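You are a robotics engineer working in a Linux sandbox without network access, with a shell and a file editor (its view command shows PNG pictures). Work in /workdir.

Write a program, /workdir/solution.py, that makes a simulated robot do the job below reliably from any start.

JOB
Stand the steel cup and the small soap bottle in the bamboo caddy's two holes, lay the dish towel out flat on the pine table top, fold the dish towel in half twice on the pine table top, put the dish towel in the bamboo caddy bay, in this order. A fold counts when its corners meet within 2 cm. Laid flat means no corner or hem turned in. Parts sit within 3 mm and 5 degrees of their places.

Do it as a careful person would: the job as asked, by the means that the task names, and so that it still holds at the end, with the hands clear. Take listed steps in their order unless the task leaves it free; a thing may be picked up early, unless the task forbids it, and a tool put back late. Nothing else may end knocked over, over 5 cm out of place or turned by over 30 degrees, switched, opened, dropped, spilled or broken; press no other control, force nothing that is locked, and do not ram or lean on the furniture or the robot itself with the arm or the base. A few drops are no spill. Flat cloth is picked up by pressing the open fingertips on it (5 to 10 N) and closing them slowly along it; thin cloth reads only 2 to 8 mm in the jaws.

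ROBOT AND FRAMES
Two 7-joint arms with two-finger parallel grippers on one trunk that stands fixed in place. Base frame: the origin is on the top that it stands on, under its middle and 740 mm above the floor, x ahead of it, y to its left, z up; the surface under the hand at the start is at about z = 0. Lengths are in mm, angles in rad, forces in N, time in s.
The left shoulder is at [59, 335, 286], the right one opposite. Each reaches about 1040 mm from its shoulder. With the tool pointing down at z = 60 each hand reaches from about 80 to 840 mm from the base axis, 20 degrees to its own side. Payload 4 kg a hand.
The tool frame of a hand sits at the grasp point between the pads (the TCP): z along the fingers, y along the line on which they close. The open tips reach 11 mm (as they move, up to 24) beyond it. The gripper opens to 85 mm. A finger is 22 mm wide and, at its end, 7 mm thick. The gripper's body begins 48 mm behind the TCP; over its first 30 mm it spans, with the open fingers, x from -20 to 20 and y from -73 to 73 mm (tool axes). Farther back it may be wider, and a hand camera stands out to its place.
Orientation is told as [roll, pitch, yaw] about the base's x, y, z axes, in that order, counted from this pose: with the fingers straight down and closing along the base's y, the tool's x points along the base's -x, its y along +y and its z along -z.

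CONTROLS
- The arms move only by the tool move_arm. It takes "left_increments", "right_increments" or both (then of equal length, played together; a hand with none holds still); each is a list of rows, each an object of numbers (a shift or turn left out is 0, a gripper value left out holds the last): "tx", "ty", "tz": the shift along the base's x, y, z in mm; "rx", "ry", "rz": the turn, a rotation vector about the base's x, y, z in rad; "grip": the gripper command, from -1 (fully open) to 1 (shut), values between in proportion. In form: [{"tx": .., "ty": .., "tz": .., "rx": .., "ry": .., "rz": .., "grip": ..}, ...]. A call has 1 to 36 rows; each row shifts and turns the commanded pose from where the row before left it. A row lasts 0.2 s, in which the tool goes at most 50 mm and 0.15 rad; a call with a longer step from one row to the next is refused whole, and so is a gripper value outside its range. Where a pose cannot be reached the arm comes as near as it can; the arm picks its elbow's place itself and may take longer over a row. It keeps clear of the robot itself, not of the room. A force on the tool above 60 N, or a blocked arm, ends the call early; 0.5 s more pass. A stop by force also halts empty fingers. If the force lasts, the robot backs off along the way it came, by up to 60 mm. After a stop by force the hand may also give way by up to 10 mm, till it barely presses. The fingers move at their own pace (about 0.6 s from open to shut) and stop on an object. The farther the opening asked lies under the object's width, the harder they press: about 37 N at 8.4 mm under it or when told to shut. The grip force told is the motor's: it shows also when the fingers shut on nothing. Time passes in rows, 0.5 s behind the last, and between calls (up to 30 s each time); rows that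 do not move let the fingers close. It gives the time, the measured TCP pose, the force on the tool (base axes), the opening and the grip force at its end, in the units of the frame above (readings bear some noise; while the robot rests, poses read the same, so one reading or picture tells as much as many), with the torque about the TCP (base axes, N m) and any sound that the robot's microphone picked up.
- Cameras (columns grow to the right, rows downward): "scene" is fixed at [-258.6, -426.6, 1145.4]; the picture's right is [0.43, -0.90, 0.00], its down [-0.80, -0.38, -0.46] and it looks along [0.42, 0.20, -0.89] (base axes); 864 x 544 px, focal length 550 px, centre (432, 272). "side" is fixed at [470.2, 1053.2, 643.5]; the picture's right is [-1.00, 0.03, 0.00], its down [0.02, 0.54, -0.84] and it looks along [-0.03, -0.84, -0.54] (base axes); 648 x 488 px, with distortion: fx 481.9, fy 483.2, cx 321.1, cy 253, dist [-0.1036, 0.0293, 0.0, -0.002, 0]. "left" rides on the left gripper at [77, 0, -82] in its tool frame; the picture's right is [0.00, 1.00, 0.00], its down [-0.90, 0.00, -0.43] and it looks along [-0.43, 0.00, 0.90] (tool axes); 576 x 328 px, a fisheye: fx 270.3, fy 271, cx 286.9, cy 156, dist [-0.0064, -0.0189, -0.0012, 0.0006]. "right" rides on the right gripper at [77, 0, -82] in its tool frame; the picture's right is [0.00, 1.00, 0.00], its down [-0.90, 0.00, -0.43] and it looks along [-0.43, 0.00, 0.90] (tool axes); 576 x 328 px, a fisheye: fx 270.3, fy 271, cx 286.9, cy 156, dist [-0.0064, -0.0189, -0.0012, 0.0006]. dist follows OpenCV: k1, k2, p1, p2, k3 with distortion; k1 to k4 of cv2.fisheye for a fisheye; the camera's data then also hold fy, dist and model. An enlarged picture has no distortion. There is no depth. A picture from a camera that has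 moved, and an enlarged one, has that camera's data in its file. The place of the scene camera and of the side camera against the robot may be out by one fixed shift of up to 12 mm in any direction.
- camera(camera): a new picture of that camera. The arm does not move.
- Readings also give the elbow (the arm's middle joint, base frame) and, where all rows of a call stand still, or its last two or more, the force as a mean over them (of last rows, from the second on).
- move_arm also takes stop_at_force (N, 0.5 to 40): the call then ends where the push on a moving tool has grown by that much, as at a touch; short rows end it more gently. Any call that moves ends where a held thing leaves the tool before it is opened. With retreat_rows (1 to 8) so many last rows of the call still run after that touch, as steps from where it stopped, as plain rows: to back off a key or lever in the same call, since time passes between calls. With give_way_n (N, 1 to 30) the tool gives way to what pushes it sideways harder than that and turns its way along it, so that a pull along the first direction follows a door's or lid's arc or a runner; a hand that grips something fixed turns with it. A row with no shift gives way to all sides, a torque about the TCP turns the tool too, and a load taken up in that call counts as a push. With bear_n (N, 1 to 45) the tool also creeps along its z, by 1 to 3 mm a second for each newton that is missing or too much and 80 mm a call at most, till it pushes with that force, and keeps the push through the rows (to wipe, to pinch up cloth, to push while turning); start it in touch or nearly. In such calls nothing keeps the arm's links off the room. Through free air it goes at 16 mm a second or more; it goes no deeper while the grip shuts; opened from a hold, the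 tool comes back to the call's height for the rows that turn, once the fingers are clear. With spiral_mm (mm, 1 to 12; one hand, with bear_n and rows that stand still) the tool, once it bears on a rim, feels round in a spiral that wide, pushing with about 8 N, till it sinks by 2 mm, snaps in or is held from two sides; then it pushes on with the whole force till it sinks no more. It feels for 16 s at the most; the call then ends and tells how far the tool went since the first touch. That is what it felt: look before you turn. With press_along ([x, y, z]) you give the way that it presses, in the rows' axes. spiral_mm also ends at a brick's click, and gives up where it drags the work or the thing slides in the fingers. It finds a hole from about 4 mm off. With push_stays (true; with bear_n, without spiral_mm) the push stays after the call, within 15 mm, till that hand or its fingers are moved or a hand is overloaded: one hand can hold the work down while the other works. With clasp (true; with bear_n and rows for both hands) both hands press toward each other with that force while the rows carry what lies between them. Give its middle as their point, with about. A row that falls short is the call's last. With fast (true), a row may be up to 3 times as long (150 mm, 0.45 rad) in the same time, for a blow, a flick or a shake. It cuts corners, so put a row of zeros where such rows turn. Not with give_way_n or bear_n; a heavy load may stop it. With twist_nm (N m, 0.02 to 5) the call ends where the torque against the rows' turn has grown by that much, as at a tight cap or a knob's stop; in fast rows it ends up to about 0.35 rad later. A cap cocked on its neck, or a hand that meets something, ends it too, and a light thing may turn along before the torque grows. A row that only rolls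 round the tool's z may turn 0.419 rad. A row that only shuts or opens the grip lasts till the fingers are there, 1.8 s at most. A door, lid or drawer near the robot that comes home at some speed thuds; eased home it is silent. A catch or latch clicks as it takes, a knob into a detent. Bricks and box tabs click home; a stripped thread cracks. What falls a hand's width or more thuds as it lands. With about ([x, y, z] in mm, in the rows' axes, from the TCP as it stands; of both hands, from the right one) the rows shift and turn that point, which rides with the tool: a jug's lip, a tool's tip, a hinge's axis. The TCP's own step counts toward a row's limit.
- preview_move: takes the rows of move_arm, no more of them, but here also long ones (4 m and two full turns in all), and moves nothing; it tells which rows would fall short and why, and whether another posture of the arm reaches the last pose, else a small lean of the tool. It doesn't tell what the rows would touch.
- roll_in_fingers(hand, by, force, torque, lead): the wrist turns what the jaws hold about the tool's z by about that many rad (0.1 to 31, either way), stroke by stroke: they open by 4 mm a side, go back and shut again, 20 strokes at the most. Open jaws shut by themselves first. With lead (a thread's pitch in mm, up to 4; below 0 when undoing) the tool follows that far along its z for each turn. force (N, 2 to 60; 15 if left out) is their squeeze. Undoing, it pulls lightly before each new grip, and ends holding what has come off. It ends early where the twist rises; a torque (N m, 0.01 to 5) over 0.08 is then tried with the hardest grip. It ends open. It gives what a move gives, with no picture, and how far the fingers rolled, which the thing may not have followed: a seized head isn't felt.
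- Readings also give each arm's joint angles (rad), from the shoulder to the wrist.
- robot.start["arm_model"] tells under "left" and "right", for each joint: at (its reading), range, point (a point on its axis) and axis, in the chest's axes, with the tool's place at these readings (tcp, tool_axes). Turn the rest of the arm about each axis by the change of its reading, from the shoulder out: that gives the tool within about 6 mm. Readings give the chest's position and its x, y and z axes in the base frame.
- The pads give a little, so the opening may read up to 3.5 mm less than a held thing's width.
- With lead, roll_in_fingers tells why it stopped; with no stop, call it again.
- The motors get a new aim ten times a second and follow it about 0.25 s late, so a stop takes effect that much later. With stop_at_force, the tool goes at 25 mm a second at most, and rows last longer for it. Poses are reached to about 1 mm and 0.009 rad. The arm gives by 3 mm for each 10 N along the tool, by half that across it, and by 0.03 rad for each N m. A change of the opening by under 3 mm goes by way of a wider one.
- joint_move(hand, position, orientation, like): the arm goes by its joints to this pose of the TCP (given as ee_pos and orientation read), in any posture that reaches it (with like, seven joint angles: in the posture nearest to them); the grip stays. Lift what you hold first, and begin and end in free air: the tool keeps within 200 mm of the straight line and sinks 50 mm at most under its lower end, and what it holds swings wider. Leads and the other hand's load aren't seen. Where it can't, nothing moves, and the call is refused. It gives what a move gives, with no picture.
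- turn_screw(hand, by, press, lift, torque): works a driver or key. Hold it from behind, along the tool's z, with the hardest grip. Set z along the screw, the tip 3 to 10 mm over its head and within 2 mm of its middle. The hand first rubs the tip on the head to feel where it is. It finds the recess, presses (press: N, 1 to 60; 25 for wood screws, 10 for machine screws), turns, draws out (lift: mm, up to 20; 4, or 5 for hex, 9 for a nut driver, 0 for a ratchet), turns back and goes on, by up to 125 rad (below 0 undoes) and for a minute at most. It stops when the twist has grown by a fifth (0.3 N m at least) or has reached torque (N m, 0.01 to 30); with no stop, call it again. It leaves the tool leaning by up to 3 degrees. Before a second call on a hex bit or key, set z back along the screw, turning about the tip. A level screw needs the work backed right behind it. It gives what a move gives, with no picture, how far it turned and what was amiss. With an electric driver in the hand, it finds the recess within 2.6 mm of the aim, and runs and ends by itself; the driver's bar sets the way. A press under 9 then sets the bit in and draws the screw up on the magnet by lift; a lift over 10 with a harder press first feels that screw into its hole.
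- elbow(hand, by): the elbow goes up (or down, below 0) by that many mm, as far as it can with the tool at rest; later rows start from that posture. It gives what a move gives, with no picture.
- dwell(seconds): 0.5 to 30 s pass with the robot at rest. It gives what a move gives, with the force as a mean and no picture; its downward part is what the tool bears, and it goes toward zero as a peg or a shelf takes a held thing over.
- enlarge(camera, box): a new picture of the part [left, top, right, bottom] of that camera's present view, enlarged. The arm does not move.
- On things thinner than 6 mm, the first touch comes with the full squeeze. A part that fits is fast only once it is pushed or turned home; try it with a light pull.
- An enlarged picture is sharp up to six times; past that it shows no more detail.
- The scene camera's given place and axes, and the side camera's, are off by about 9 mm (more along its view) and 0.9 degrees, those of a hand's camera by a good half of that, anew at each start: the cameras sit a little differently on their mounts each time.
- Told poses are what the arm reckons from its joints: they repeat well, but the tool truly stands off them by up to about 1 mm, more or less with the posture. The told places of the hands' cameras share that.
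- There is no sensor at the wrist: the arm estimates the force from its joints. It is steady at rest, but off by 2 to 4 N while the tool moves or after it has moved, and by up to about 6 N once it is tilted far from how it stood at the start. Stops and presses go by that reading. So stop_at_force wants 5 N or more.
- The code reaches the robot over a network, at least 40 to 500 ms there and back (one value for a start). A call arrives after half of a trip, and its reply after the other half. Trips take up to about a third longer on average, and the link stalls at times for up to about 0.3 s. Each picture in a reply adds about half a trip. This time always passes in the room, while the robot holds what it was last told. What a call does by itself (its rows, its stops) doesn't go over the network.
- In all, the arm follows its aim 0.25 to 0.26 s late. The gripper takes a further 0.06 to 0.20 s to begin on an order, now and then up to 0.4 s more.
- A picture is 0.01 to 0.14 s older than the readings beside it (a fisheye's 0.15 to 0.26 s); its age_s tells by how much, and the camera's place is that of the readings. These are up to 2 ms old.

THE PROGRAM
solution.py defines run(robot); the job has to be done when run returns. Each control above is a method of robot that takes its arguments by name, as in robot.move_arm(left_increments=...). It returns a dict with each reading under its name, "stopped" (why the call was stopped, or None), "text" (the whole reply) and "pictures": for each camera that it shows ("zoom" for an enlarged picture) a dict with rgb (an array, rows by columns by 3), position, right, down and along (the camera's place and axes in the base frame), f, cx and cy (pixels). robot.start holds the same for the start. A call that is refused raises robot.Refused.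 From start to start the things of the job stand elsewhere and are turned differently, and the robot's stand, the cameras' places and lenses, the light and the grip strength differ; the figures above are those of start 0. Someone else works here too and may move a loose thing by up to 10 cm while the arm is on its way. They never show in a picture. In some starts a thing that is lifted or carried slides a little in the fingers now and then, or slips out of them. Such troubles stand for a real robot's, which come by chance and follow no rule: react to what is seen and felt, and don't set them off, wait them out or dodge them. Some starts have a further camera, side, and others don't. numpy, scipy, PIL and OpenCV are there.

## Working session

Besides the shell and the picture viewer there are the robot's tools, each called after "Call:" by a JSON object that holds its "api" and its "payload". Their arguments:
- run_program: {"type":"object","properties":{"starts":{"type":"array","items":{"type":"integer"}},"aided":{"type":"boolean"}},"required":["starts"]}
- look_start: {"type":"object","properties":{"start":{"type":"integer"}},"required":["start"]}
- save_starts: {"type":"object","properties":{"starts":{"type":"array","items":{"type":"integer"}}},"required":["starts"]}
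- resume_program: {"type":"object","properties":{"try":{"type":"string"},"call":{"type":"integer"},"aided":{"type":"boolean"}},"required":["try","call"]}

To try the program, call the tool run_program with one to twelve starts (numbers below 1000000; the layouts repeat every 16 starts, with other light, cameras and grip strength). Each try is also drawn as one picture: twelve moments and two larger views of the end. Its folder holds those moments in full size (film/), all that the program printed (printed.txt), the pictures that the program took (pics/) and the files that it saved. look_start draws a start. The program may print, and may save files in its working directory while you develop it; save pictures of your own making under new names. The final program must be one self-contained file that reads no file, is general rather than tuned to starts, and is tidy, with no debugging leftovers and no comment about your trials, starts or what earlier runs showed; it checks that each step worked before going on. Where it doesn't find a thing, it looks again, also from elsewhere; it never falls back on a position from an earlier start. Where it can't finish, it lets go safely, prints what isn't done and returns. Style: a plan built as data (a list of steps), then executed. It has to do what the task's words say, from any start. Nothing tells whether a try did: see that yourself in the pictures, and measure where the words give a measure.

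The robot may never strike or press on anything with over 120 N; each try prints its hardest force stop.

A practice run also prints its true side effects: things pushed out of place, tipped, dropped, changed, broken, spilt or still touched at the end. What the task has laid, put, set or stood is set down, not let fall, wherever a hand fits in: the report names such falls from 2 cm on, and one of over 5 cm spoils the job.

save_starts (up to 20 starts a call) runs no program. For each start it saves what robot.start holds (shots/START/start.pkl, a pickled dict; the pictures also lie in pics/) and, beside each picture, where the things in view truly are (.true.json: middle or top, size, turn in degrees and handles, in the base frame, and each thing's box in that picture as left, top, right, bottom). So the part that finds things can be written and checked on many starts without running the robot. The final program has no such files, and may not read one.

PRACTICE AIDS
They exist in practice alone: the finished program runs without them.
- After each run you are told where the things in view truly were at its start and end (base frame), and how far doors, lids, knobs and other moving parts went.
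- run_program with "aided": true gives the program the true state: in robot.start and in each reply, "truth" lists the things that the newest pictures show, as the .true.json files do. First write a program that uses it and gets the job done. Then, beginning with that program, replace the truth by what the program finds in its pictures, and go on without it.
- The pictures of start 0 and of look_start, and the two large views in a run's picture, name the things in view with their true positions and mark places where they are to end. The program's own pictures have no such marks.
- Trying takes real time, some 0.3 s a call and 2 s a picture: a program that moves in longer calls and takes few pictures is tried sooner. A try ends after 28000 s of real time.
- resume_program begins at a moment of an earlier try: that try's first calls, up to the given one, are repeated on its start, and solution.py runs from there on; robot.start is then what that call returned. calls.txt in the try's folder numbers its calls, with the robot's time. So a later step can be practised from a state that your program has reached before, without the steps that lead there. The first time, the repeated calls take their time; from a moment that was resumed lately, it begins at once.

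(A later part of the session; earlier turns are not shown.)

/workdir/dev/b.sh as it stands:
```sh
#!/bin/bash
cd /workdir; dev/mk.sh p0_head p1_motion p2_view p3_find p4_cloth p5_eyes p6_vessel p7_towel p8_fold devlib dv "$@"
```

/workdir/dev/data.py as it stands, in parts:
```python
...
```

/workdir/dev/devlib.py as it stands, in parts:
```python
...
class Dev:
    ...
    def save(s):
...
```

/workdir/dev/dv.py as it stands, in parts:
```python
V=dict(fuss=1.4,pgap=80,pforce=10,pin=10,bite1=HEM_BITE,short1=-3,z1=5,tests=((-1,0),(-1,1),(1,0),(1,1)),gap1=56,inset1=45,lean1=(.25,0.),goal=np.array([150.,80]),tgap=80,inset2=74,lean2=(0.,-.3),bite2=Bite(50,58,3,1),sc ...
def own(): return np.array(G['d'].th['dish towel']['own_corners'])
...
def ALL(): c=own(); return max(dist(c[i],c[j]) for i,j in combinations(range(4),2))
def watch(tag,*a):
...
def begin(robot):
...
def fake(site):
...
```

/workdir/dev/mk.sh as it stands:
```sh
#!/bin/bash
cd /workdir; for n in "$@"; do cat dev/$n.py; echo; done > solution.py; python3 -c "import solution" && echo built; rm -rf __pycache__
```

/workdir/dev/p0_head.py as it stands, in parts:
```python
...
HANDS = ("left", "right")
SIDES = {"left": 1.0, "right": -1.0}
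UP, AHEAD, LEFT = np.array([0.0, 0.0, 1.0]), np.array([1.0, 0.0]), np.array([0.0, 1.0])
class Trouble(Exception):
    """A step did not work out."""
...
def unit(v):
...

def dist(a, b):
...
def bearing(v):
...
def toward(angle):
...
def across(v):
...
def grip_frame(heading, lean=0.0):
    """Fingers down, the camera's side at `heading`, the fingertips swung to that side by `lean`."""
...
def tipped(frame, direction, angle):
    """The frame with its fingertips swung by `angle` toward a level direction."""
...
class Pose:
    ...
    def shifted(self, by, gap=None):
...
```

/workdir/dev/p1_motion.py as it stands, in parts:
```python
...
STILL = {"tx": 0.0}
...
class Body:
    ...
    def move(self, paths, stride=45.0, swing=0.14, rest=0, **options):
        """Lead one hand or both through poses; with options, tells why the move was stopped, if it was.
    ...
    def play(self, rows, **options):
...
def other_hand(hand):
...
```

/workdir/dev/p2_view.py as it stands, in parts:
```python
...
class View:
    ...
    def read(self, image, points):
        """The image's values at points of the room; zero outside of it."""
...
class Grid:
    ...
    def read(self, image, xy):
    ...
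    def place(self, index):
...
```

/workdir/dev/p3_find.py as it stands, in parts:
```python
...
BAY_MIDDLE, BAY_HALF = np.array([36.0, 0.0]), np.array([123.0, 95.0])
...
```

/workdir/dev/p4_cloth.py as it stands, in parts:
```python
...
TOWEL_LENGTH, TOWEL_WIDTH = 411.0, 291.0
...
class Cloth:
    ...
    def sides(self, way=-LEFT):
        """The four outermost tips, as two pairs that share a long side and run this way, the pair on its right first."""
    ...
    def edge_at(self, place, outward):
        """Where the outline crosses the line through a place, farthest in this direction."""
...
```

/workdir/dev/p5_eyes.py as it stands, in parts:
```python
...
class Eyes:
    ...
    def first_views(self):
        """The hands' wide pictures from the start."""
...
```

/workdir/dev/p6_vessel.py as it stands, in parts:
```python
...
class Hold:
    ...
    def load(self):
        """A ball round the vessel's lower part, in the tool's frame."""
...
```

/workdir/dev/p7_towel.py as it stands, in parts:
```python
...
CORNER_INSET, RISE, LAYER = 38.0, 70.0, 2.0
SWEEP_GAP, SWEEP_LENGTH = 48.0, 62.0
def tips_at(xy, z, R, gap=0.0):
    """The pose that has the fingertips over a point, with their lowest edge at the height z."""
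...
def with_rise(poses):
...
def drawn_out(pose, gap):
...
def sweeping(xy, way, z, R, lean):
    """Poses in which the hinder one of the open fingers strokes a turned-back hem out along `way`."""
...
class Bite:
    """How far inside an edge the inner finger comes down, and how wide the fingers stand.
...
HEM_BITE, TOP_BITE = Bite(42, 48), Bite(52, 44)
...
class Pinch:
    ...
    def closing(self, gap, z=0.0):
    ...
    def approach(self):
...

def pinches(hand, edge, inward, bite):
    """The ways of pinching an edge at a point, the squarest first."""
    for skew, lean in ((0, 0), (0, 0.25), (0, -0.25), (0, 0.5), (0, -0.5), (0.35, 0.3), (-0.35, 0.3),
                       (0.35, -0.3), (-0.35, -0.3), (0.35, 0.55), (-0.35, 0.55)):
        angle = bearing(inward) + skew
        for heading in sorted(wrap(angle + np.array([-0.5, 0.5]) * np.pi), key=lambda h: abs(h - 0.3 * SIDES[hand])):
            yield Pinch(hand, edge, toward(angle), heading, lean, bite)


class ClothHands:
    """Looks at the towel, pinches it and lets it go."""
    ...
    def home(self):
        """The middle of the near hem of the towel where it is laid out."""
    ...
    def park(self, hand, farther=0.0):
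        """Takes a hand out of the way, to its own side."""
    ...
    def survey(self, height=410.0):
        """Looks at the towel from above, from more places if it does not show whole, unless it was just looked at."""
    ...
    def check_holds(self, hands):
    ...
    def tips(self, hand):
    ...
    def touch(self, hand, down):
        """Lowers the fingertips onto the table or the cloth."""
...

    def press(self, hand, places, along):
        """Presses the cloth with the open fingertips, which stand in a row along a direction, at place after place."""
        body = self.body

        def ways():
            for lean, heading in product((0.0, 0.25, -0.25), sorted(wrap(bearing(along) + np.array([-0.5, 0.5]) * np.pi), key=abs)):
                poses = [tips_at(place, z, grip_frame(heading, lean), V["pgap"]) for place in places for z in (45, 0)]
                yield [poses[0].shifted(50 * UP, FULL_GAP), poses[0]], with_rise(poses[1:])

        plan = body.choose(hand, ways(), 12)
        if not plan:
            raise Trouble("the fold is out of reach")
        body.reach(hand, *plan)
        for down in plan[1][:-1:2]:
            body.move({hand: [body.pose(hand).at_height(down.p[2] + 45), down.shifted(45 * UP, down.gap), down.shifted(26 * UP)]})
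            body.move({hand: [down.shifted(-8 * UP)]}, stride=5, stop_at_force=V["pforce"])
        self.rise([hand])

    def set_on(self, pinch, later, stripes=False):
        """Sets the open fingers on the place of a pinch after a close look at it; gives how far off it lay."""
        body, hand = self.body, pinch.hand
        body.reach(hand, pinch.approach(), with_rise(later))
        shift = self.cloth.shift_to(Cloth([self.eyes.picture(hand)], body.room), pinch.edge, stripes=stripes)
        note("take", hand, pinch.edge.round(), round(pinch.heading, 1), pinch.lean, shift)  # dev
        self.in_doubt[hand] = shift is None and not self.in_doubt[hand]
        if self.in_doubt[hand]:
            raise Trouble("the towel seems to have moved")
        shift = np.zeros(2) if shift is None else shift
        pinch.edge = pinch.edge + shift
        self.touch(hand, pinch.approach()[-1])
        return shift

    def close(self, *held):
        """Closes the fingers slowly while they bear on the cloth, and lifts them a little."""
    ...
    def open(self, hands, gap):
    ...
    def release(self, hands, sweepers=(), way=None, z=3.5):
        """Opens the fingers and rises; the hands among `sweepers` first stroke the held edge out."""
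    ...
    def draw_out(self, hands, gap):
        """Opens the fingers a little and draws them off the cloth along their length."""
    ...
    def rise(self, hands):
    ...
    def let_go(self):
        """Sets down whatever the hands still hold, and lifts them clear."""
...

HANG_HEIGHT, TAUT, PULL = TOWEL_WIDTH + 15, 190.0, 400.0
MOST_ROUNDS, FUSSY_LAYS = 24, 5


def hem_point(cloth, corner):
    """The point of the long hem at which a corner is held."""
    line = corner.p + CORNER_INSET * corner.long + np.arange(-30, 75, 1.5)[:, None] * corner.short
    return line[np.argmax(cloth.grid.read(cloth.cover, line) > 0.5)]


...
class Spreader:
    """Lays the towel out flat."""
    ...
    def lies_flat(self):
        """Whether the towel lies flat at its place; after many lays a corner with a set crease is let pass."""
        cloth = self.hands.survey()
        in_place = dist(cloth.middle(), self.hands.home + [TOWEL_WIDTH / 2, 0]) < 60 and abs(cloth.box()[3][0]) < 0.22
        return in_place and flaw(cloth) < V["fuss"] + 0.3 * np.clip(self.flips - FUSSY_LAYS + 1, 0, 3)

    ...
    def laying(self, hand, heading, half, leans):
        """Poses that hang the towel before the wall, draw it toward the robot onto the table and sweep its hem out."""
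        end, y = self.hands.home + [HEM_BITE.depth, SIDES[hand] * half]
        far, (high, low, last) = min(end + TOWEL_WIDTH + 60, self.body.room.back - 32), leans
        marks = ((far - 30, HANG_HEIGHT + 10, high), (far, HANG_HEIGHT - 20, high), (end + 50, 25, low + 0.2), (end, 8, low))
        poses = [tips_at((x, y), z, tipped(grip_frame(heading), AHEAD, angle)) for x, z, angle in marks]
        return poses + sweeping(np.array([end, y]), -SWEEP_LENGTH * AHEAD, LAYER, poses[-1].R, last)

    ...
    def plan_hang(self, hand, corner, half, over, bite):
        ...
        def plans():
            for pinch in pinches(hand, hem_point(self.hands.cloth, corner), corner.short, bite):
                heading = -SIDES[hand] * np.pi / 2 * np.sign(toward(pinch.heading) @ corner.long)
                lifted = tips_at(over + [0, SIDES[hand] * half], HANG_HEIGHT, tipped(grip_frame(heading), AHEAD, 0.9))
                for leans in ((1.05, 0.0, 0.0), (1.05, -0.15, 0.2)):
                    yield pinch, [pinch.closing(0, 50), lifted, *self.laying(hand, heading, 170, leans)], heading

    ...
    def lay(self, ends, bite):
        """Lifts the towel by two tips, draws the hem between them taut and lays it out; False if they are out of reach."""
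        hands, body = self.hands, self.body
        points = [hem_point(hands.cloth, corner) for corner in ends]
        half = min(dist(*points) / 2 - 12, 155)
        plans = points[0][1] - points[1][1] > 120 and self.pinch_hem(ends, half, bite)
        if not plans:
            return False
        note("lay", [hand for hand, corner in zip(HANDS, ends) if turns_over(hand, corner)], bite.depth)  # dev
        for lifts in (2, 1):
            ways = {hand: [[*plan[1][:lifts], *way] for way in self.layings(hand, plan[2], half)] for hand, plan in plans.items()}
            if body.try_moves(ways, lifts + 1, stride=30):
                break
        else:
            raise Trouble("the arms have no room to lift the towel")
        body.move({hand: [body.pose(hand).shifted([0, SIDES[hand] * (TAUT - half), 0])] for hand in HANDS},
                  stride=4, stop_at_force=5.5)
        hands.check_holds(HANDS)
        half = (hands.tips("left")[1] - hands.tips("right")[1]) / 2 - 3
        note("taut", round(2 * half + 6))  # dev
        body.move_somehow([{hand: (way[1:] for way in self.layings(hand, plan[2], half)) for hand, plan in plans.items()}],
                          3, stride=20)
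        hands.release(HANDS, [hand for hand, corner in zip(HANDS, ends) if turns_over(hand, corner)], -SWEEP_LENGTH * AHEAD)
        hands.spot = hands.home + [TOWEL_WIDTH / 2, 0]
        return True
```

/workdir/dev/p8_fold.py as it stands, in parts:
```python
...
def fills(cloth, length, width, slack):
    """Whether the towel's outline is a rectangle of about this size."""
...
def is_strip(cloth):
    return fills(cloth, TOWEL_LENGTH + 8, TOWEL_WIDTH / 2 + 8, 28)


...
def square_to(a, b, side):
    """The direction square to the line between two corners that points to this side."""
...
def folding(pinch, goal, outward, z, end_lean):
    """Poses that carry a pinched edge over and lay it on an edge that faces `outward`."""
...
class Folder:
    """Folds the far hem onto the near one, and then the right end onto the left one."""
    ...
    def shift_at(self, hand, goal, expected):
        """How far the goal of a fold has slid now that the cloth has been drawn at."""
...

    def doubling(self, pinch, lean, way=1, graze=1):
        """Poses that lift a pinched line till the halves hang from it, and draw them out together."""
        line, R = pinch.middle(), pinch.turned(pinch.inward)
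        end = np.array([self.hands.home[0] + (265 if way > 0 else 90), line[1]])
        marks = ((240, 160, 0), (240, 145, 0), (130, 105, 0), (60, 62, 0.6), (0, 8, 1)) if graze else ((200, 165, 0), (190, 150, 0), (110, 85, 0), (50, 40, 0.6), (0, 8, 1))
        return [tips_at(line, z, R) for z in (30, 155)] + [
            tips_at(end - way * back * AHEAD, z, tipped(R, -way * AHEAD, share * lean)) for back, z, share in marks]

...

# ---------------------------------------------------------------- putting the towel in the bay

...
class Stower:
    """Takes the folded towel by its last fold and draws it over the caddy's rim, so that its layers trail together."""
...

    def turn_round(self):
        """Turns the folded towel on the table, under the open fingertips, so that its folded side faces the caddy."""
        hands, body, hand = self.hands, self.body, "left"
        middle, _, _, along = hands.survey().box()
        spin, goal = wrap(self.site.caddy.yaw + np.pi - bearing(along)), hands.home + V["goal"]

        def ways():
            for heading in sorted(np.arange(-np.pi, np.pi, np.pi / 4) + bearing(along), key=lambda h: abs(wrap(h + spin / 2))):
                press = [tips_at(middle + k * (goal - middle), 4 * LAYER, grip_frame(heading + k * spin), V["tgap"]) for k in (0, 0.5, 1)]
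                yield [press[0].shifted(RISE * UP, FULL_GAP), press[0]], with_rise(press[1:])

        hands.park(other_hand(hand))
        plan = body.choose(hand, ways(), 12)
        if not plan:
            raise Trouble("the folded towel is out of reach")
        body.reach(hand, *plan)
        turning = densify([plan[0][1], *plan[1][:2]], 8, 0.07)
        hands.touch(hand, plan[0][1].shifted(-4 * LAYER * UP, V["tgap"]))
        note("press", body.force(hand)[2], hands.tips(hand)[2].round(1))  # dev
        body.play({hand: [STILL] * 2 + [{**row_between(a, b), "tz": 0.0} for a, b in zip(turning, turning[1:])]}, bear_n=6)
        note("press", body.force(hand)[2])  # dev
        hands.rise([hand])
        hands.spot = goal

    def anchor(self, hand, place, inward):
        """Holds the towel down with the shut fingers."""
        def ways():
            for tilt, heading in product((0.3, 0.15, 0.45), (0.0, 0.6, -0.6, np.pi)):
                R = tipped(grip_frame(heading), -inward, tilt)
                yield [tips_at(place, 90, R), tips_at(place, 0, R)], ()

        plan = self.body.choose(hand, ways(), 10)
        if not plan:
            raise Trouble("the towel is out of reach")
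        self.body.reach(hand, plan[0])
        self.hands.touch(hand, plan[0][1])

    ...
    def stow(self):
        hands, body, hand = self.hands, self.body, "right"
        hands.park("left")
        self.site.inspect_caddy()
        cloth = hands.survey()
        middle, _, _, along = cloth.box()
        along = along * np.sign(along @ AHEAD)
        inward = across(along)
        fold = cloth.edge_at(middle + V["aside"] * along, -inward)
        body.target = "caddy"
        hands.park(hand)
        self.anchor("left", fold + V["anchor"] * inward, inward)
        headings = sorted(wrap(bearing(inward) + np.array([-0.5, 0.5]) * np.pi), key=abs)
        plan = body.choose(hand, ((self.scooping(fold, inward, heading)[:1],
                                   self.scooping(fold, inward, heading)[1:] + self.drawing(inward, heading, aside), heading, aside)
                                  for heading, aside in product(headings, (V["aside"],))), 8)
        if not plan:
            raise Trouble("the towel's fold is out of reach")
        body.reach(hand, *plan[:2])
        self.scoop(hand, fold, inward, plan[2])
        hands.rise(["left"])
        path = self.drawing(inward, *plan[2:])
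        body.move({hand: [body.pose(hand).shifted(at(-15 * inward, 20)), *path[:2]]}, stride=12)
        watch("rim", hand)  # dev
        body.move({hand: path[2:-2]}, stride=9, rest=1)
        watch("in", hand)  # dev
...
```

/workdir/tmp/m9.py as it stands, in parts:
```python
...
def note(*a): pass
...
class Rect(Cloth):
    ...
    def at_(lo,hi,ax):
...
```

```bash
cd /workdir && cat dev/p4_cloth.py dev/p5_eyes.py; cat tmp/m9.py; cat dev/mock.py
```

```text
# ---------------------------------------------------------------- seeing the towel

TOWEL_LENGTH, TOWEL_WIDTH = 411.0, 291.0
STRIPE_INSETS, STRIPE_HALF, STRIPE_PITCH = (21.0, 34.0), 7.0, 59.0


@dataclass
class Corner:
    """A corner of the towel; `long` and `short` run along its hems, and `blunt` of its point is missing."""
    p: np.ndarray
    long: np.ndarray
    short: np.ndarray
    score: float = 0.0
    blunt: float = 0.0
    sharp: float = 0.0


class Cloth:
    """The towel as seen from above: maps of where it is, and of its white stripes."""

    def __init__(self, views, room, z=2.0):
        self.grid = grid = Grid((60, room.right), (room.back + 12, room.right + 1260), 1.5)
        cover, white, core, weight = np.zeros((4,) + grid.xy.shape[:2], np.float32)
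        for view in views:
            yellow, strength, _ = tints(view.rgb)
            free = view.read(cv2.erode(view.free(), np.ones((5, 5)), borderValue=0), grid.level(z))
            free = (free > 0.99) * np.maximum(-unit(grid.level(z) - view.position)[..., 2], 0) ** 4
            free = (free / np.maximum(view.position[2], 50) ** 2).astype(np.float32)
            pale = ramp(strength, 0.75, 0.45)
            yellow = yellow + 0.15 * ramp(blur(view.rgb[..., 1], 0.8), 215, 240)
            cover += free * view.read(ramp(yellow - 0.02 - 0.16 * ramp(strength, 0.45, 1.1), -0.04, 0.08), grid.level(z))
            white += free * view.read(pale, grid.level(z))
            core += free * view.read(ramp(yellow, 0.25, 0.35) * (1 - pale), grid.level(z))
            weight += free
        self.seen = (weight > 0).astype(np.float32)
        cover, white, core = (layer / np.maximum(weight, 1e-12) for layer in (cover, white, core))
        core = ndimage.binary_opening(core > 0.5, np.ones((3, 3)))
        between = cv2.morphologyEx(core.astype(np.uint8), cv2.MORPH_CLOSE, (disc(12, grid.step) > 0).astype(np.uint8))
        cover = np.maximum(cover, between * (white > 0.3))
        near = cv2.distanceTransform((~core).astype(np.uint8), cv2.DIST_L2, 3) * grid.step < 18
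        labels, count = ndimage.label(ndimage.binary_opening((cover > 0.5) & near, np.ones((3, 3))))
        sizes = np.bincount(labels[core], minlength=count + 1)[1:]
        self.mask = ndimage.binary_fill_holes(labels == 1 + np.argmax(sizes)) if count else labels > 0
        self.area = self.mask.sum() * grid.step ** 2
        self.share = self.area / (TOWEL_LENGTH * TOWEL_WIDTH)
        self.cover = np.where(ndimage.binary_erosion(self.mask, iterations=2), 1,
                              cover * ndimage.binary_dilation(self.mask, iterations=2)).astype(np.float32)
        self.white = white * self.cover

    def middle(self):
        return self.grid.xy[self.mask].mean(axis=0)

    def outline(self):
        contour = max(cv2.findContours(self.mask.astype(np.uint8), cv2.RETR_EXTERNAL, cv2.CHAIN_APPROX_NONE)[0], key=len)
        return self.grid.place(contour[:, 0, ::-1])

    def cut_off(self):
        """The points of the outline beyond which nothing was seen."""
        outline = self.outline()
        inside = outline[:, 0] < self.grid.xy[-1, 0, 0] - 20
        return outline[inside & (self.grid.read(cv2.erode(self.seen, np.ones((7, 7))), outline) < 0.5)]

    def around(self, place, radius):
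        return self.mask & (np.linalg.norm(self.grid.xy - place, axis=-1) < radius)

    def grain(self, region):
        """The direction in which the stripes mostly run in a region."""
        inside = region & ndimage.binary_erosion(self.mask, iterations=3)
        along_x, along_y = (slope[inside] for slope in np.gradient(blur(self.white, 1.5)))
        return across(toward(np.angle(((along_x + 1j * along_y) ** 2).sum()) / 2))

    def tips(self):
        """The pointed places of the outline, each taken for a corner."""
        outline, tips = self.outline(), []
        crowd = self.grid.read(cv2.filter2D(self.cover, -1, disc(24, self.grid.step)), outline)
        pointed = (crowd < 0.42) & (crowd <= ndimage.minimum_filter1d(crowd, 25, mode="wrap"))
        for tip, share in sorted(zip(outline[pointed], crowd[pointed]), key=lambda pair: pair[1]):
            if all(dist(tip, other.p) > 25 for other in tips):
                near = self.around(tip, 50)
                inward, long = self.grid.xy[near].mean(axis=0) - tip, self.grain(near)
                long, short = (np.copysign(1, way @ inward) * way for way in (long, across(long)))
                corner = self.squared(tip, long, short)
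                tips.append(corner if dist(corner.p, tip) < 25 else Corner(tip, long, short))
                tips[-1].sharp = float(0.42 - share)
        return tips

    def hems(self):
        """Pairs of tips, the left one first, each with a merit that tells how like the ends of a long hem they look."""
        found = []
        for pair in combinations(sorted(self.tips(), key=lambda tip: -tip.p[1]), 2):
            span = pair[1].p - pair[0].p
            excess, ends = np.linalg.norm(span) - TOWEL_LENGTH - 10, []
            merit = -max(excess / 17, -excess / 150)
            for tip, long in zip(pair, (unit(span), -unit(span))):
                agrees = max(tip.long @ long, 0) ** 2
                merit += agrees * (1 + 3 * tip.score) + 3 * tip.sharp
                short = np.copysign(1, across(long) @ (tip.long + tip.short)) * across(long)
                ends.append(tip if agrees > 0.75 else Corner(tip.p, long, short))
            if np.linalg.norm(span) > 220:
                found.append((merit, ends))
        return found

    def sides(self, way=-LEFT):
        """The four outermost tips, as two pairs that share a long side and run this way, the pair on its right first."""
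        outline, long = self.outline(), self.grain(self.mask)
        long = long * np.copysign(1, long @ way)
        return [[self.squared(outline[np.argmin(outline @ (along + short))], along, short) for along in (long, -long)]
                for short in (across(long), -across(long))]

    def squared(self, tip, long, short):
        """The corner in which the two edges beside a tip meet, scored by the stripes next to it."""
        outline, lines = self.outline(), []
        off = outline - tip
        for along, aside in ((long, short), (short, long)):
            points = outline[(off @ along > 24) & (off @ along < 85) & (np.abs(off @ aside) < 0.5 * (off @ along) + 8)]
            if len(points) >= 10:
                line = cv2.fitLine(points.astype(np.float32), cv2.DIST_HUBER, 0, 0.01, 0.01)[:, 0].astype(float)
                lines.append((line[2:], line[:2] * np.sign(line[:2] @ along)))
        if len(lines) < 2 or abs(lines[0][1] @ lines[1][1]) > 0.6:
            return Corner(tip, long, short)
        (a, long), (b, short) = lines
        p = a + long * ((b - a) @ across(short)) / (long @ across(short))
        blunt = ((outline - p) @ unit(long + short))[np.linalg.norm(outline - p, axis=1) < 60].min(initial=60)
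        score = max(self.striped(p, long, short, inset + shift, 112)
                    for inset in STRIPE_INSETS for shift in (-3, -1.5, 0, 1.5, 3))
        return Corner(p, long, short, score, float(blunt))

    def striped(self, p, long, short, inset, depth):
        """How well the stripes beside a corner match those of a hem that lies flat, from 0 to 1."""
        u, v = np.arange(14, 42, 3.0), np.arange(1, depth, 1.0)
        white = self.grid.read(self.white, p + u[:, None, None] * long + v[:, None] * short).mean(axis=0)
        wanted = np.abs((v - inset + STRIPE_PITCH / 2) % STRIPE_PITCH - STRIPE_PITCH / 2) < STRIPE_HALF
        return float(np.minimum(white, wanted).sum() / np.maximum(white, wanted).sum())

    def edge_at(self, place, outward):
        """Where the outline crosses the line through a place, farthest in this direction."""
        outline = self.outline()
        off = outline - place
        return place + outward * (off @ outward)[np.abs(off @ across(outward)) < 10].max(initial=0.0)

    def shift_to(self, later, place, radius=45.0, most=14.0, stripes=False):
        """How the outline near a place, and the stripes if asked, have shifted in a later look; None if not found again."""
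        if later.area < 300:
            return None
        shifts, misses = Grid((-most, -most), (most + 1, most + 1), 1.0).xy.reshape(-1, 2), []
        for then, now in ((self.mask, later.mask), (self.white > 0.5, later.white > 0.5))[:1 + stripes]:
            points = self.grid.xy[then ^ ndimage.binary_erosion(then)]
            points = points[np.linalg.norm(points - place, axis=1) < radius]
            points = points[later.grid.read(cv2.erode(later.seen, np.ones((9, 9))), points) > 0.5]
            away = ndimage.distance_transform_edt(now == ndimage.binary_erosion(now), later.grid.step)
            misses += [later.grid.read(np.minimum(away, 8).astype(np.float32), point + shifts) for point in points]
        if len(misses) < 12:
            return np.zeros(2)
        misses = np.mean(misses, axis=0) + 0.5 * np.linalg.norm(shifts, axis=1) / most
        return shifts[np.argmin(misses)] if misses.min() < 4.5 else None

    def box(self):
        """The middle, the length and the width of the smallest rectangle round the towel, and the direction of its length."""
        middle, size, angle = cv2.minAreaRect(self.outline().astype(np.float32))
        along = toward(np.radians(angle + 90 * (size[1] > size[0])))
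        return np.array(middle), max(size), min(size), along * np.copysign(1, -along[1])
# ---------------------------------------------------------------- looking

HEADINGS = (0.0, 0.5, -0.5, 1.0, -1.0, 1.5, -1.5, 2.0, -2.0)


class Eyes:
    """Takes pictures with the hands' cameras."""

    def __init__(self, body):
        self.body = body
        self.offsets = {hand: [] for hand in HANDS}
        height, width = body.robot.start["pictures"]["left"]["rgb"].shape[:2]
        self.box = [(width - height) // 2, 0, (width + height) // 2, height]

    def picture(self, hand):
        body, offsets = self.body, self.offsets[hand]
        view = View(body.robot.enlarge(camera=hand, box=self.box)["pictures"]["zoom"], gap=body.gap(hand))
        if len(offsets) < 3 and view.gap > FULL_GAP - 2:
            offset = mount_offset(view)
            if offset is not None:
                offsets.append(offset)
        view.mount(self.offset(hand))
        return view

    def first_views(self):
        """The hands' wide pictures from the start."""
        for hand in HANDS:
            self.picture(hand)
        return [View(self.body.robot.start["pictures"][hand], self.offset(hand), self.body.gap(hand)) for hand in HANDS]

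    def offset(self, hand):
        return np.median(self.offsets[hand], axis=0) if self.offsets[hand] else np.zeros(6)

    def look_round(self, hand, spot, height):
        """A picture from above, taken from the side that leaves the arm most at ease."""
        shoulder = self.body.chains[hand].points[1, :2]
        headings = sorted(np.arange(-np.pi, np.pi, np.pi / 8),
                          key=lambda h: abs(dist(spot - (0.3 * height + 170) * toward(h), shoulder) - 430))
        return self.look(hand, spot, height, headings[:8])

    def look(self, hand, spot, height, headings=HEADINGS):
        """A picture from above, with the spot in the middle of what the fingers leave free."""
        def poses():
            for tilt, z in ((0.0, height), (-0.25, height), (0.25, height), (0.0, 0.8 * height)):
                for heading in headings:
                    R = grip_frame(heading, CAMERA_TILT + tilt)
                    camera = at(spot - z * np.tan(0.29 + tilt) * toward(heading), z)
                    yield Pose(camera - R @ CAMERA_PLACE, R, FULL_GAP)

        if not self.body.go_to_any(hand, poses()):
            raise Trouble(f"the {hand} hand cannot look at {np.round(spot)}")
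        return self.picture(hand)


SEARCH_SPOTS = ((-330, 230), (-600, 130), (-120, 170), (-480, 330), (-330, 520), (-680, 260), (-330, 90))


class Site:
    """What is known of the room, the caddy and the vessels; SEARCH_SPOTS count from the room's corner."""

    def __init__(self, body, eyes):
        self.body, self.eyes = body, eyes
        self.caddy, self.empty, self.views = None, [CUP, BOTTLE], []
        self.places, self.lost_near = {}, {}

    def survey(self):
        """Finds the walls, then the caddy and the vessels."""
        body = self.body
        if not self.views:
            self.views = [(view, 4) for view in self.eyes.first_views()]
        self.views.append((View(body.robot.camera(camera="scene")["pictures"]["scene"]), 0.4))
        walls = find_walls(self.views)
        if None in walls:
            raise Trouble("the walls behind the table do not show")
        body.room = Room(walls[0] - 12, walls[1] + 15)
        for hand, chain in body.chains.items():
            body.room.put(hand + " pillar", chain.points[1], chain.points[1, 2] + 55, rounding=50)
        views = self.search(lambda: self.caddy and len(self.places) == 2)
        walls = find_walls(self.views + [(view, 8) for view in views])
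        body.room.back, body.room.right = walls[0] - 8, walls[1] + 8
        self.inspect_caddy()

    def search(self, found, near=()):
        """Looks from place after place for the caddy and for the vessels that are missing, till `found()`."""
        room, views = self.body.room, []
        for spot in [*near, *(np.add(spot, (room.back, room.right)) for spot in SEARCH_SPOTS)]:
            try:
                views.append(self.eyes.look_round("right", spot, 360))
            except Trouble:
                continue
            for vessel in self.empty:
                place = None if vessel in self.places else find_vessel(views[-1], vessel, room)
                if place is not None:
                    self.note_vessel(vessel, place)
            if not self.caddy:
                self.note_caddy(find_caddy(views))
            if found():
                return views
        missing = [vessel.name for vessel in self.empty if vessel not in self.places] + ["caddy"] * (not self.caddy)
        raise Trouble("not found: " + ", ".join(missing))

    def note_vessel(self, vessel, place, foot=0.0):
        if place is None:
            self.lost_near[vessel] = self.places.pop(vessel)
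        else:
            self.places[vessel] = place
            self.body.room.put(vessel.name, place, foot + vessel.height, rounding=vessel.radius)

    def note_caddy(self, caddy):
        if caddy:
            self.caddy = caddy
            self.body.room.put("caddy", caddy.middle, CADDY_TOP, CADDY_HALF, toward(caddy.yaw))
            for vessel in {CUP, BOTTLE} - set(self.empty):
                self.note_vessel(vessel, caddy.place(vessel.hole), CADDY_FLOOR)

    def locate(self, vessel):
        if vessel not in self.places:
            self.search(lambda: vessel in self.places, [self.lost_near[vessel]])
            self.inspect_caddy()
        return self.places[vessel]

    def confirm_in_hole(self, vessel):
        """Looks whether a vessel stands in its hole."""
        self.empty.remove(vessel)
        self.note_caddy(self.caddy)
        try:
            view, hole = self.inspect_caddy(), self.caddy.place(vessel.hole)
            seen = fit_vessel(view, vessel, hole, 9, CADDY_FLOOR)
            note("confirm", vessel.name, seen is not None and seen - hole)  # dev
            if seen is None or dist(seen, hole) > 6:
                raise Trouble(f"the {vessel.name} is not in its hole")
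        except Trouble:
            self.empty.append(vessel)
            self.note_vessel(vessel, None)
            raise

    def inspect_caddy(self):
        """Takes the caddy's exact place afresh; gives the picture that shows it."""
        for local, height in (((-110, 0), 280), ((-40, 0), 380), ((-100, 0), 330), ((40, 0), 400)):
            view = self.eyes.look_round("right", self.caddy.place(local), height)
            caddy = fit_caddy(view, self.caddy, self.empty)
            if not caddy:
                self.note_caddy(find_caddy([view], None if len(self.empty) == 2 else self.caddy.yaw))
                caddy = fit_caddy(view, self.caddy, self.empty)
            if caddy:
                self.note_caddy(caddy)
                return view
        raise Trouble("the caddy's edges do not show")
exec(open('/workdir/dev/mock.py').read())
def note(*a): pass
def watch(*a): pass
class Rect(Cloth):
    def __init__(s,room,lo,hi,ax):
        s.grid=g=Grid((60,room.right),(room.back+12,room.right+1260),1.5); s.mask=((g.xy>lo)&(g.xy<hi)).all(-1); s.cover=s.mask.astype(np.float32); s.area=s.mask.sum()*2.25; s.share=s.area/411/291
        s.white=s.cover*(np.abs((g.xy[...,ax]-lo[ax]-34+29.5)%59-29.5)<7).astype(np.float32); s.seen=np.ones_like(s.cover)
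    def shift_to(s,*a,**k): return np.zeros(2)
_C=Cloth
for i in map(int,sys.argv[1:]):
    m=Mock(i); d,b,site=begin(m); fake(site); t=ClothHands(site); H=t.home; Cloth=lambda *a:None; site.inspect_caddy=lambda:site.eyes.look_round('right',site.caddy.place((-110,0)),280); Eyes.picture=lambda s,h:None
    def at_(lo,hi,ax):
        def sv():
            t.cloth=Rect(b.room,lo,hi,ax); sp=t.cloth.middle(); t.park('right'); t.eyes.look('left',sp,410); return t.cloth
        t.survey=sv
    F=Folder(t); W=Stower(t); print('layout',i,H,end=' ')
    for name,f,lo,hi,ax in (('s',F.once_s,H+[0,-205],H+[291,205],0),('c',F.once,H+[0,-205],H+[291,205],0),('cr',F.crease_strip,H+[0,-205],H+[148,205],0),('twice',F.twice,H+[140,-205],H+[288,205],0),('cr',F.crease_packet,H+[0,0],H+[150,210],0),('turn',W.turn_round,H+[0,0],H+[150,210],0),('stow',W.stow,H+V['goal']+[-105,-75],H+V['goal']+[105,75],1)):
        at_(lo,hi,ax); t0=m.t; s0=m.swings
        try: r=f(); print(name,r,round(m.t-t0),m.swings-s0,end=' | ',flush=True)
        except Trouble as e: print(name,"TROUBLE",e); break
    print()
import sys; sys.path.insert(0,'/workdir/dev')
from data import *
exec(open('/workdir/solution.py').read())
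class Mock:
    class Refused(Exception): pass
    def __init__(s,i):
        s.start,s.th=start(i); s.start=dict(s.start,truth=list(s.th.values())); s.s={k:v for k,v in s.start.items() if k not in('pictures',)}; s.t=0; s.swings=0
        s.ch={h:Chain(s.start['arm_model'][h],np.array(s.start['chest position'])) for h in HANDS}
        for h in HANDS: s.put(h,np.array([s.s[h+'_joint angles']]))
    def put(s,h,q):
        _,_,p,R=s.ch[h].forward(q); s.s[h+'_joint angles']=q[0].tolist(); s.s[h+'_ee_pos']=p[0].tolist(); s.s[h+'_orientation']=Rotation.from_matrix(R[0]@np.diag([-1.,1,-1])).as_euler('xyz').tolist()
    def out(s,stopped=None): s.s['stopped']=stopped; s.s['time_s']=round(s.t,1); return dict(s.s)
    def move_arm(s,**kw):
        st=None
        for h in HANDS:
            rows=kw.get(h+'_increments') or []; assert len(rows)<=36; q=np.array([s.s[h+'_joint angles']]); _,_,p,R=s.ch[h].forward(q); p,R=p[0],R[0]
            for r in rows:
                d=np.array([r.get(k,0) for k in('tx','ty','tz','rx','ry','rz')]); assert np.linalg.norm(d[:3])<=50*(3 if kw.get('fast') else 1) and np.linalg.norm(d[3:])<=.15*(3 if kw.get('fast') else 1),d
                p=p+d[:3]; R=turn(d[3:])@R; q,_=s.ch[h].solve(q,Pose(p,R),3)
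                if 'grip' in r: s.s[h+'_finger_gap']=max((1-r['grip'])/2*85,2.0)
                if kw.get('stop_at_force') and p[2]+tip_reach(s.s[h+'_finger_gap'])*R[2,2]-8*abs(R[2,0])-(s.s[h+'_finger_gap']/2+5)*abs(R[2,1])<0: st='force'; break
            s.put(h,q)
        s.t+=0.2*max(len(kw.get(h+'_increments') or []) for h in HANDS)+0.8
        return s.out(st)
    def joint_move(s,hand,position,orientation,like): s.put(hand,np.array([like])); s.t+=4; s.swings+=1; return s.out()
    def enlarge(s,**kw): return dict(pictures={'zoom':dict(rgb=np.zeros((4,4,3),np.uint8),f=1,cx=0,cy=0,position=[0,0,0],right=[1,0,0],down=[0,1,0],along=[0,0,1])})
    camera=enlarge
def why(b,hand,path,later=()):
    ch=b.chains[hand]; q=ch.postures(path[0])
    if not len(q): print('  no posture'); return
    m=b.rate(hand,q,path,later); k=np.argmax(m); poses=densify([*path,*later]); tr,miss=ch.follow(q[k:k+1],poses); tr=tr[:,0]; g=b.gaps(hand,poses)
    mid,r=ch.balls(tr,g); room=b.room.clearance(mid,r,b.target); i=np.argmin(room); P_,_,tc_,_=ch.forward(tr); os_=(SIDES[hand]*P_[:,3,1]-np.minimum(SIDES[hand]*tc_[:,1]-120,190)).min()
    per=[b.room.clearance(np.concatenate([mid[i:i+1,[j]*5]],1),r[[j]*5],b.target)[0] if j<len(r)-4 else 99 for j in range(len(r))]
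    sl=ch.slack(tr); j=np.argmin(sl); jj=np.argmin(np.minimum(tr[j]-ch.low,ch.high-tr[j])-JOINT_MARGINS)
    print(f'  {hand} merit {m[k]:.0f} miss {miss[0]:.1f} room {room[i]:.0f} at {poses[i].p.round()} ball {np.argmin(per)} {mid[i,np.argmin(per)].round()} slack {600*sl[j]:.0f} j{jj+1} at {poses[j].p.round()} own {os_:.0f} mast {ball_gap(mid,r,MAST_BALLS[:,:3],MAST_BALLS[:,3]).min()-10:.0f} other {ball_gap(mid,r,*b.balls(other_hand(hand)))[:len(densify(path))].min()-10:.0f} q0 {q[k].round(1)}')
_choose=Body.choose
def choose(s,hand,plans,enough=20.):
    plans=list(plans); p=_choose(s,hand,plans,enough)
    if p is None:
        ms=[s.best_posture(hand,*pl[:2])[0] for pl in plans]; print()
        for k in np.argsort(ms)[::-1][:2]: why(s,hand,*plans[k][:2])
    return p
Body.choose=choose
_obj=Body.objection
def objection(s,poses):
    r=_obj(s,poses)
    if r=='the arms would meet':
        B={h:s.balls(h) for h in HANDS}
        for h,way in poses.items(): B[h]=s.chains[h].balls(s.chains[h].follow(s.joints(h),way)[0][:,0],s.gaps(h,way))
        L,R=np.broadcast_arrays(B['left'][0],B['right'][0]); D=np.linalg.norm(L[:,:,None]-R[:,None],axis=-1)-B['left'][1][:,None]-B['right'][1]; k,i,j=np.unravel_index(D.argmin(),D.shape)
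        print('\n  meet',k,'of',len(D),i,j,L[k,i].round(),R[k,j].round(),D.min().round(),D[0].min().round())
    return r
Body.objection=objection
```

```bash
cd /workdir && cp dev/p8_fold.py dev/p8_v3.py && cp dev/p7_towel.py dev/p7_v7.py && python3 - <<'E'
import re
s=open('dev/p7_towel.py').read()
s=s.replace('''def hem_point(cloth, corner):
    """The point of the long hem at which a corner is held."""
    line = corner.p + CORNER_INSET * corner.long''','''def hem_point(cloth, corner):
    """The point of the long hem at which a corner is held."""
    line = corner.p + inset_for(cloth) * corner.long''')
s=s.replace('''def hem_point(''','''def inset_for(cloth):
    return V["inset"] if cloth.share > 0.8 else CORNER_INSET


def hem_point(''')
s=s.replace("HANG_HEIGHT, TAUT, PULL = TOWEL_WIDTH + 15, 190.0, 400.0","HANG_HEIGHT, PULL = TOWEL_WIDTH + 15, 400.0")
s=s.replace("*self.laying(hand, heading, 170, leans)], heading","*self.laying(hand, heading, TOWEL_LENGTH / 2 - inset_for(self.hands.cloth), leans)], heading")
s=s.replace("half = min(dist(*points) / 2 - 12, 155)","taut = TOWEL_LENGTH / 2 - inset_for(hands.cloth)\n        half = min(dist(*points) / 2, taut) - 12")
s=s.replace("(TAUT - half)","(taut + 22 - half)")
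s=s.replace("sweeping(np.array([end, y]), -SWEEP_LENGTH * AHEAD, LAYER,","sweeping(np.array([end, y]), -SWEEP_LENGTH * AHEAD, 3.5,")
a=s.index("    def press(self, hand, places, along):"); b=s.index("    def set_on(")
s=s[:a]+s[b:]
s=s.replace('''def pinches(hand, edge, inward, bite):
    """The ways of pinching an edge at a point, the squarest first."""
    for skew, lean in ((0, 0), (0, 0.25), (0, -0.25), (0, 0.5), (0, -0.5), (0.35, 0.3), (-0.35, 0.3),
                       (0.35, -0.3), (-0.35, -0.3), (0.35, 0.55), (-0.35, 0.55)):
''','''SQUARE = ((0, 0), (0, 0.25), (0, -0.25), (0, 0.5), (0, -0.5))
ASKEW = ((0.35, 0.3), (-0.35, 0.3), (0.35, -0.3), (-0.35, -0.3), (0.35, 0.55), (-0.35, 0.55))


def pinches(hand, edge, inward, bite, stances=SQUARE + ASKEW):
    """The ways of pinching an edge at a point, the squarest first."""
    for skew, lean in stances:
''')
open('dev/p7_towel.py','w').write(s)

s=open('dev/p8_fold.py').read()
a=s.index("    def doubling("); b=s.index("# ---------------------------------------------------------------- putting")
s=s[:a]+'''    def doubling(self, pinch, middle, spin, tilt):
        """Poses that lift a pinched line till the halves hang from it, turn it crosswise and lay the halves down together."""
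        hands, reach = self.hands, dist(pinch.middle(), middle)
        end = np.array([hands.site.caddy.place(BAY_MIDDLE)[0] - 82, hands.home[1]])
        run, start = V["run"], bearing(pinch.middle() - middle)

        def pose(centre, z, share, tilt):
            frame = grip_frame(pinch.heading + share * spin, pinch.lean)
            return tips_at(centre + reach * toward(start + share * spin), z, tipped(frame, AHEAD, tilt))

        hang = [pose(middle + share * (end + run * AHEAD - middle), 215, share, share * tilt) for share in np.linspace(0, 1, 4)]
        return [pose(middle, 30, 0, 0), *hang] + [pose(end + share * run * AHEAD, z, 1, share * tilt)
                                                  for share, z in ((0.95, 195), (0.56, 140), (0.24, 70), (0, 8))]

    def once(self):
        hands, body = self.hands, self.body
        hems = [(a.p + b.p) / 2 for a, b in hands.survey().sides()]
        middle, ahead, bite = np.mean(hems, axis=0), unit(hems[1] - hems[0]), Bite(V["gap1"] / 2, V["gap1"])

        def ways(hand, side, spin):
            line = middle + side * (dist(*hems) / 2 - V["inset1"]) * ahead
            for pinch, tilt in product(pinches(hand, line, across(ahead), bite, SQUARE), (0.0, 0.3)):
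                path = self.doubling(pinch, middle, spin, tilt)
                yield pinch, path + drawn_out(path[-1], 24)[:1], spin, tilt

        hands.park("left")
        far = V["far"]
        spin = SIDES[far] * np.pi / 2 - bearing(ahead)
        plans = {}
        for hand, side in ((far, 1), (other_hand(far), -1)):
            plans[hand] = hands.plan(hand, ways(hand, side, spin))
            if not plans[hand]:
                raise Trouble("the towel's middle is out of reach")
            hands.set_on(*plans[hand][:2], stripes=True)
        hands.close(*(plan[0] for plan in plans.values()))
        watch("grip1", "left")  # dev
        middle = np.mean([plan[0].middle() for plan in plans.values()], axis=0)
        paths = {hand: self.doubling(pinch, middle, spin, tilt) for hand, (pinch, _, spin, tilt) in plans.items()}
        body.move({hand: path[:5] for hand, path in paths.items()}, stride=20, rest=2)
        watch("hang1", "left")  # dev
        hands.check_holds(HANDS)
        body.move({hand: path[5:] for hand, path in paths.items()}, stride=14, rest=1)
        watch("land1", "left")  # dev
        hands.spot = (hands.tips("left") + hands.tips("right"))[:2] / 2 + 82 * AHEAD
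        hands.draw_out(HANDS, 24)

    def twice(self):
        hands, body, hand = self.hands, self.body, "left"
        cloth = hands.survey()
        left, right = cloth.sides(-AHEAD)
        inward, outward = square_to(*right, LEFT), square_to(*left, LEFT)
        edge, goal = (cloth.edge_at(hems.p + V["inset2"] * unit(fold.p - hems.p) - 20 * out, out)
                      for (hems, fold), out in ((right, -inward), (left, outward)))
        hands.park(other_hand(hand), 60)
        plan = hands.plan(hand, ((pinch, folding(pinch, goal, outward, 14, lean), lean)
                                 for lean, pinch in product(V["lean2"], pinches(hand, edge, inward, V["bite2"]))))
        if not plan:
            raise Trouble("the towel's end is out of reach")
        pinch, _, lean = plan
        shift = hands.set_on(*plan[:2])
        hands.close(pinch)
        watch("grip2", hand)  # dev
        path = folding(pinch, goal + shift, outward, 14, lean)
        body.move({hand: path[:3]}, stride=16, rest=2)
        goal = goal + self.shift_at(hand, goal, shift)
        body.move({hand: folding(pinch, goal, outward, 14, lean)[3:]}, stride=14, rest=1)
        watch("land2", hand)  # dev
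        hands.release([hand], [hand], (V["bite2"].depth + 18) * outward, V["z2"])
        hands.spot = goal - TOWEL_WIDTH / 4 * outward


'''+s[b:]
a=s.index("    def turn_round("); b=s.index("    def anchor(")
s=s[:a]+s[b:]
s=s.replace("return fills(cloth, TOWEL_LENGTH + 8, TOWEL_WIDTH / 2 + 8, 28)","return fills(cloth, TOWEL_WIDTH + 8, TOWEL_LENGTH / 2 + 8, 28)")
s=s.replace('''fold = cloth.edge_at(middle + V["aside"] * along, -inward)''','''fold = cloth.edge_at(middle, -inward)''').replace('''product(headings, (V["aside"],))''','''product(headings, (0,))''')
open('dev/p8_fold.py','w').write(s)
s=open('dev/dv.py').read()
s=re.sub(r"V=dict\(.*?\); G=\{\}","V=dict(fuss=1.7,inset=38,gap1=44,inset1=31,run=260,far='left',inset2=90,lean2=(0.,-.3),bite2=Bite(50,58,3,1),scoop=24,anchor=95,z2=11); G={}",s,1)
open('dev/dv.py','w').write(s)
s=open('tmp/m9.py').read()
a=s.index("    for name,f,lo,hi,ax in"); b=s.index("        at_(lo,hi,ax)")
s=s[:a]+"    B=np.array([site.caddy.place(BAY_MIDDLE)[0],H[1]])\n    for name,f,lo,hi,ax in (('1',F.once,H+[0,-205],H+[291,205],0),('2',F.twice,B+[-105,-148],B+[105,148],1),('stow',W.stow,B+[-105,0],B+[105,150],1)):\n"+s[b:]
s=s.replace("for i in map(int,sys.argv[1:]):","V['far']=sys.argv[1]\nfor i in map(int,sys.argv[2:]):")
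open('tmp/m9.py','w').write(s)
E
dev/b.sh e33; (python3 tmp/m9.py left 0 1 4 7 9 12 14 > tmp/a.txt 2>&1 &) ; python3 tmp/m9.py right 0 1 4 7 9 12 14 2>&1 | cut -c1-220; sleep 5; echo; cut -c1-220 tmp/a.txt
```

```text
built
layout 0 [320.   23.5] 1 None 69 8 | 2 None 29 0 | stow None 51 3 | 
layout 1 [320.   0.] 1 None 67 7 | 2 None 29 0 | stow None 57 4 | 
layout 4 [317.  123.5] 1 None 71 8 | 2 None 62 9 | stow None 57 4 | 
layout 7 [267.   23.5] 1 None 59 6 | 2 None 38 1 | stow None 81 11 | 
layout 9 [317.   0.] 1 None 63 7 | 2 None 30 0 | stow None 78 9 | 
layout 12 [320.  123.5] 1 None 60 4 | 2 None 32 1 | stow None 57 4 | 
layout 14 [320.   73.5] 1 None 56 3 | 2 None 30 0 | stow None 57 4 | 

layout 0 [320.   23.5] 1 None 66 6 | 2 None 29 0 | stow None 58 5 | 
layout 1 [320.   0.] 1 None 52 3 | 2 None 30 0 | stow None 68 7 | 
layout 4 [317.  123.5] 1 None 66 6 | 2 None 50 6 | stow None 52 3 | 
layout 7 [267.   23.5] 1 None 67 8 | 2 None 62 9 | stow None 81 11 | 
layout 9 [317.   0.] 1 None 75 10 | 2 None 38 3 | stow None 84 10 | 
layout 12 [320.  123.5] 
  meet 12 of 30 2 7 [232. 198. 544.] [192. 123. 512.] -17.0 48.0
1 TROUBLE the arms would meet

layout 14 [320.   73.5] 1 None 62 5 | 2 None 43 4 | stow None 71 7 | <stdin>:114: DeprecationWarning: 'count' is passed as positional argument
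```

```bash
cd /workdir && sed -i "s/far='left'/far='right'/" dev/dv.py && cat > dev/e34.py <<'E'
def run(robot):
    d,b,site=begin(robot); fake(site); t=ClothHands(site); S,F,W=Spreader(t),Folder(t),Stower(t); ch=G['ch']
    def attempt(f,n,*a):
        for k in range(n):
            try: f(*a); return True
            except Trouble as e: note('TROUBLE',f.__name__,e); t.let_go()
    def iron():
        c=own(); k=np.argmax(c[:,2]*(c[:,0]<c[:,0].mean()))
        if c[k,2]<12 or c[k,0]>c[:,0].mean(): return
        cl=t.survey(); hand='left' if c[k,1]>c[:,1].mean() else 'right'; cor=cl.sides()[0][hand=='right']
        if hand=='right': t.park('left')
        p=cor.p+38*cor.long
        plan=t.plan(hand,((pi,[pi.closing(0,30)]) for pi in pinches(hand,p,cor.short,HEM_BITE)))
        if not plan: return
        pi=plan[0]; R=pi.closing(0).R; q=cor.p+14*cor.long
        b.reach(hand,pi.approach(),with_rise(plan[1]))
        if V['creep']:
            b.move({hand:[tips_at(q+50*cor.short,30,R,0.),tips_at(q+50*cor.short,4,R,0.)]},stride=20,rest=2); b.move({hand:[tips_at(q+4*cor.short,3,R,0.)]},stride=8)
            b.play({hand:[STILL]*35},bear_n=12); b.move({hand:[b.pose(hand).shifted(30*UP),pi.approach()[0]]},rest=2); watch('X_pressed',hand)
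        t.set_on(*plan); t.close(pi); b.move({hand:[pi.closing(0,6)]},rest=1); t.release([hand]); watch('X_pinched',hand)
        t.touch(hand,tips_at(pi.middle()+0*cor.short,0,R,0.).shifted(12*UP,0.).shifted(-12*UP,0.)); t.rise([hand]); watch('X_flattened',hand)
        watch('ironed',t.survey())
    try:
        G['eyes'].first_views(); _s=t.survey; cap=[400]
        def survey(*a):
            if d.t>cap[0]: raise TimeoutError
            return _s(*a)
        t.survey=survey
        V.update(inset=ch(38,62,62,85,85),creep=ch(0,1),gap1=ch(42,48),run=ch(230,270),inset2=ch(70,100),scoop=ch(22,30)); note({k:V[k] for k in 'inset creep gap1 run inset2 scoop'.split()})
        if attempt(S.spread,1):
            cap[0]=9999; attempt(iron,1)
            if attempt(F.once,2):
                watch('fold1',t.survey())
                if is_strip(t.survey()) and attempt(F.twice,2):
                    watch('fold2',t.survey())
                    if ALL()<60 and d.t<470 and attempt(W.stow,1): watch('stow',t.survey())
    except (Trouble,TimeoutError) as e: note('END',e)
    finally: d.save()
E
sed -i 's/^MOST_ROUNDS, FUSSY_LAYS = 24, 5/MOST_ROUNDS, FUSSY_LAYS = 24, 2/; s/V\["fuss"\] + 0.3 \* np.clip/V["fuss"] + 0.8 * np.clip/' dev/p7_towel.py && dev/b.sh e34 && grep -n "def touch" -A6 dev/p7_towel.py
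```

```text
built
159:    def touch(self, hand, down):
160-        """Lowers the fingertips onto the table or the cloth."""
161-        self.body.move({hand: [down.shifted(18 * UP, down.gap)]}, stride=30)
162-        if not self.body.move({hand: [down.shifted(-8 * UP)]}, stride=5, stop_at_force=6):
163-            raise Trouble("the fingertips met no table")
164-
165-    def set_on(self, pinch, later, stripes=False):
```

```bash
cd /workdir && sed -i 's/t.touch(hand,tips_at(pi.middle()+0\*cor.short,0,R,0.).shifted(12\*UP,0.).shifted(-12\*UP,0.))/b.set_gap([hand],0); t.touch(hand,tips_at(pi.middle(),0,R,0.))/' dev/e34.py && dev/b.sh e34 && python3 - <<'E'
import pickle
L=pickle.load(open('/workdir/runs/041_start195/log.pkl','rb'))
print(type(L),len(L),L[0].keys() if isinstance(L[0],dict) else [type(x) for x in L[0]])
E
cat dev/devlib.py | cut -c1-260
```

```text
built
<class 'list'> 210 dict_keys(['name', 'kw', 'tag', 'state'])
import pickle, time
SQ=[124,0,452,328]
class Dev:
    """wraps robot: keeps truth and logs"""
    def __init__(s,robot):
        s.r=robot; s.start=robot.start; s.Refused=robot.Refused; s.th={}; s.shots=[]; s.log=[]; s.tag=''; s.t=0; s.last=robot.start
        s.note(robot.start)
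    def note(s,res):
        for t in res.get('truth') or []: s.th[t['name']]=t
    def __getattr__(s,name):
        f=getattr(s.r,name)
        def g(**kw):
            res=f(**kw); s.note(res)
            if 'time_s' in res: s.t=res['time_s']; s.last=res
            s.log.append(dict(name=name,kw=kw,tag=s.tag,state={a:b for a,b in res.items() if a not in('pictures','arm_model')}))
            if name in('camera','enlarge'):
                for k,p in res['pictures'].items():
                    q=dict(p); q['rgb']=cv2.imencode('.png',np.ascontiguousarray(p['rgb']))[1]
                    s.shots.append(dict(tag=s.tag,cam=kw['camera'],kind=name,pic=q,truth=res.get('truth'),t=s.t,
                        state={a:b for a,b in s.last.items() if a not in('pictures','text','truth','arm_model')}))
            return res
        return g
    def save(s):
        pickle.dump(s.shots,open('shots.pkl','wb')); pickle.dump(s.log,open('log.pkl','wb'))
def say(b,tag,hands=HANDS):
    r=b.state
    print(tag,'t',r['time_s'],(r['stopped'] or '')[:60],*[f"| {h[0]} {r[h+'_ee_pos']} F{r[h+'_wrist_force']} g{r[h+'_finger_gap']} q{np.round(r[h+'_joint angles'],1).tolist()}" for h in hands],flush=True)

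def note(*a):
    with open('notes.txt','a') as f: print(*a,file=f)
```

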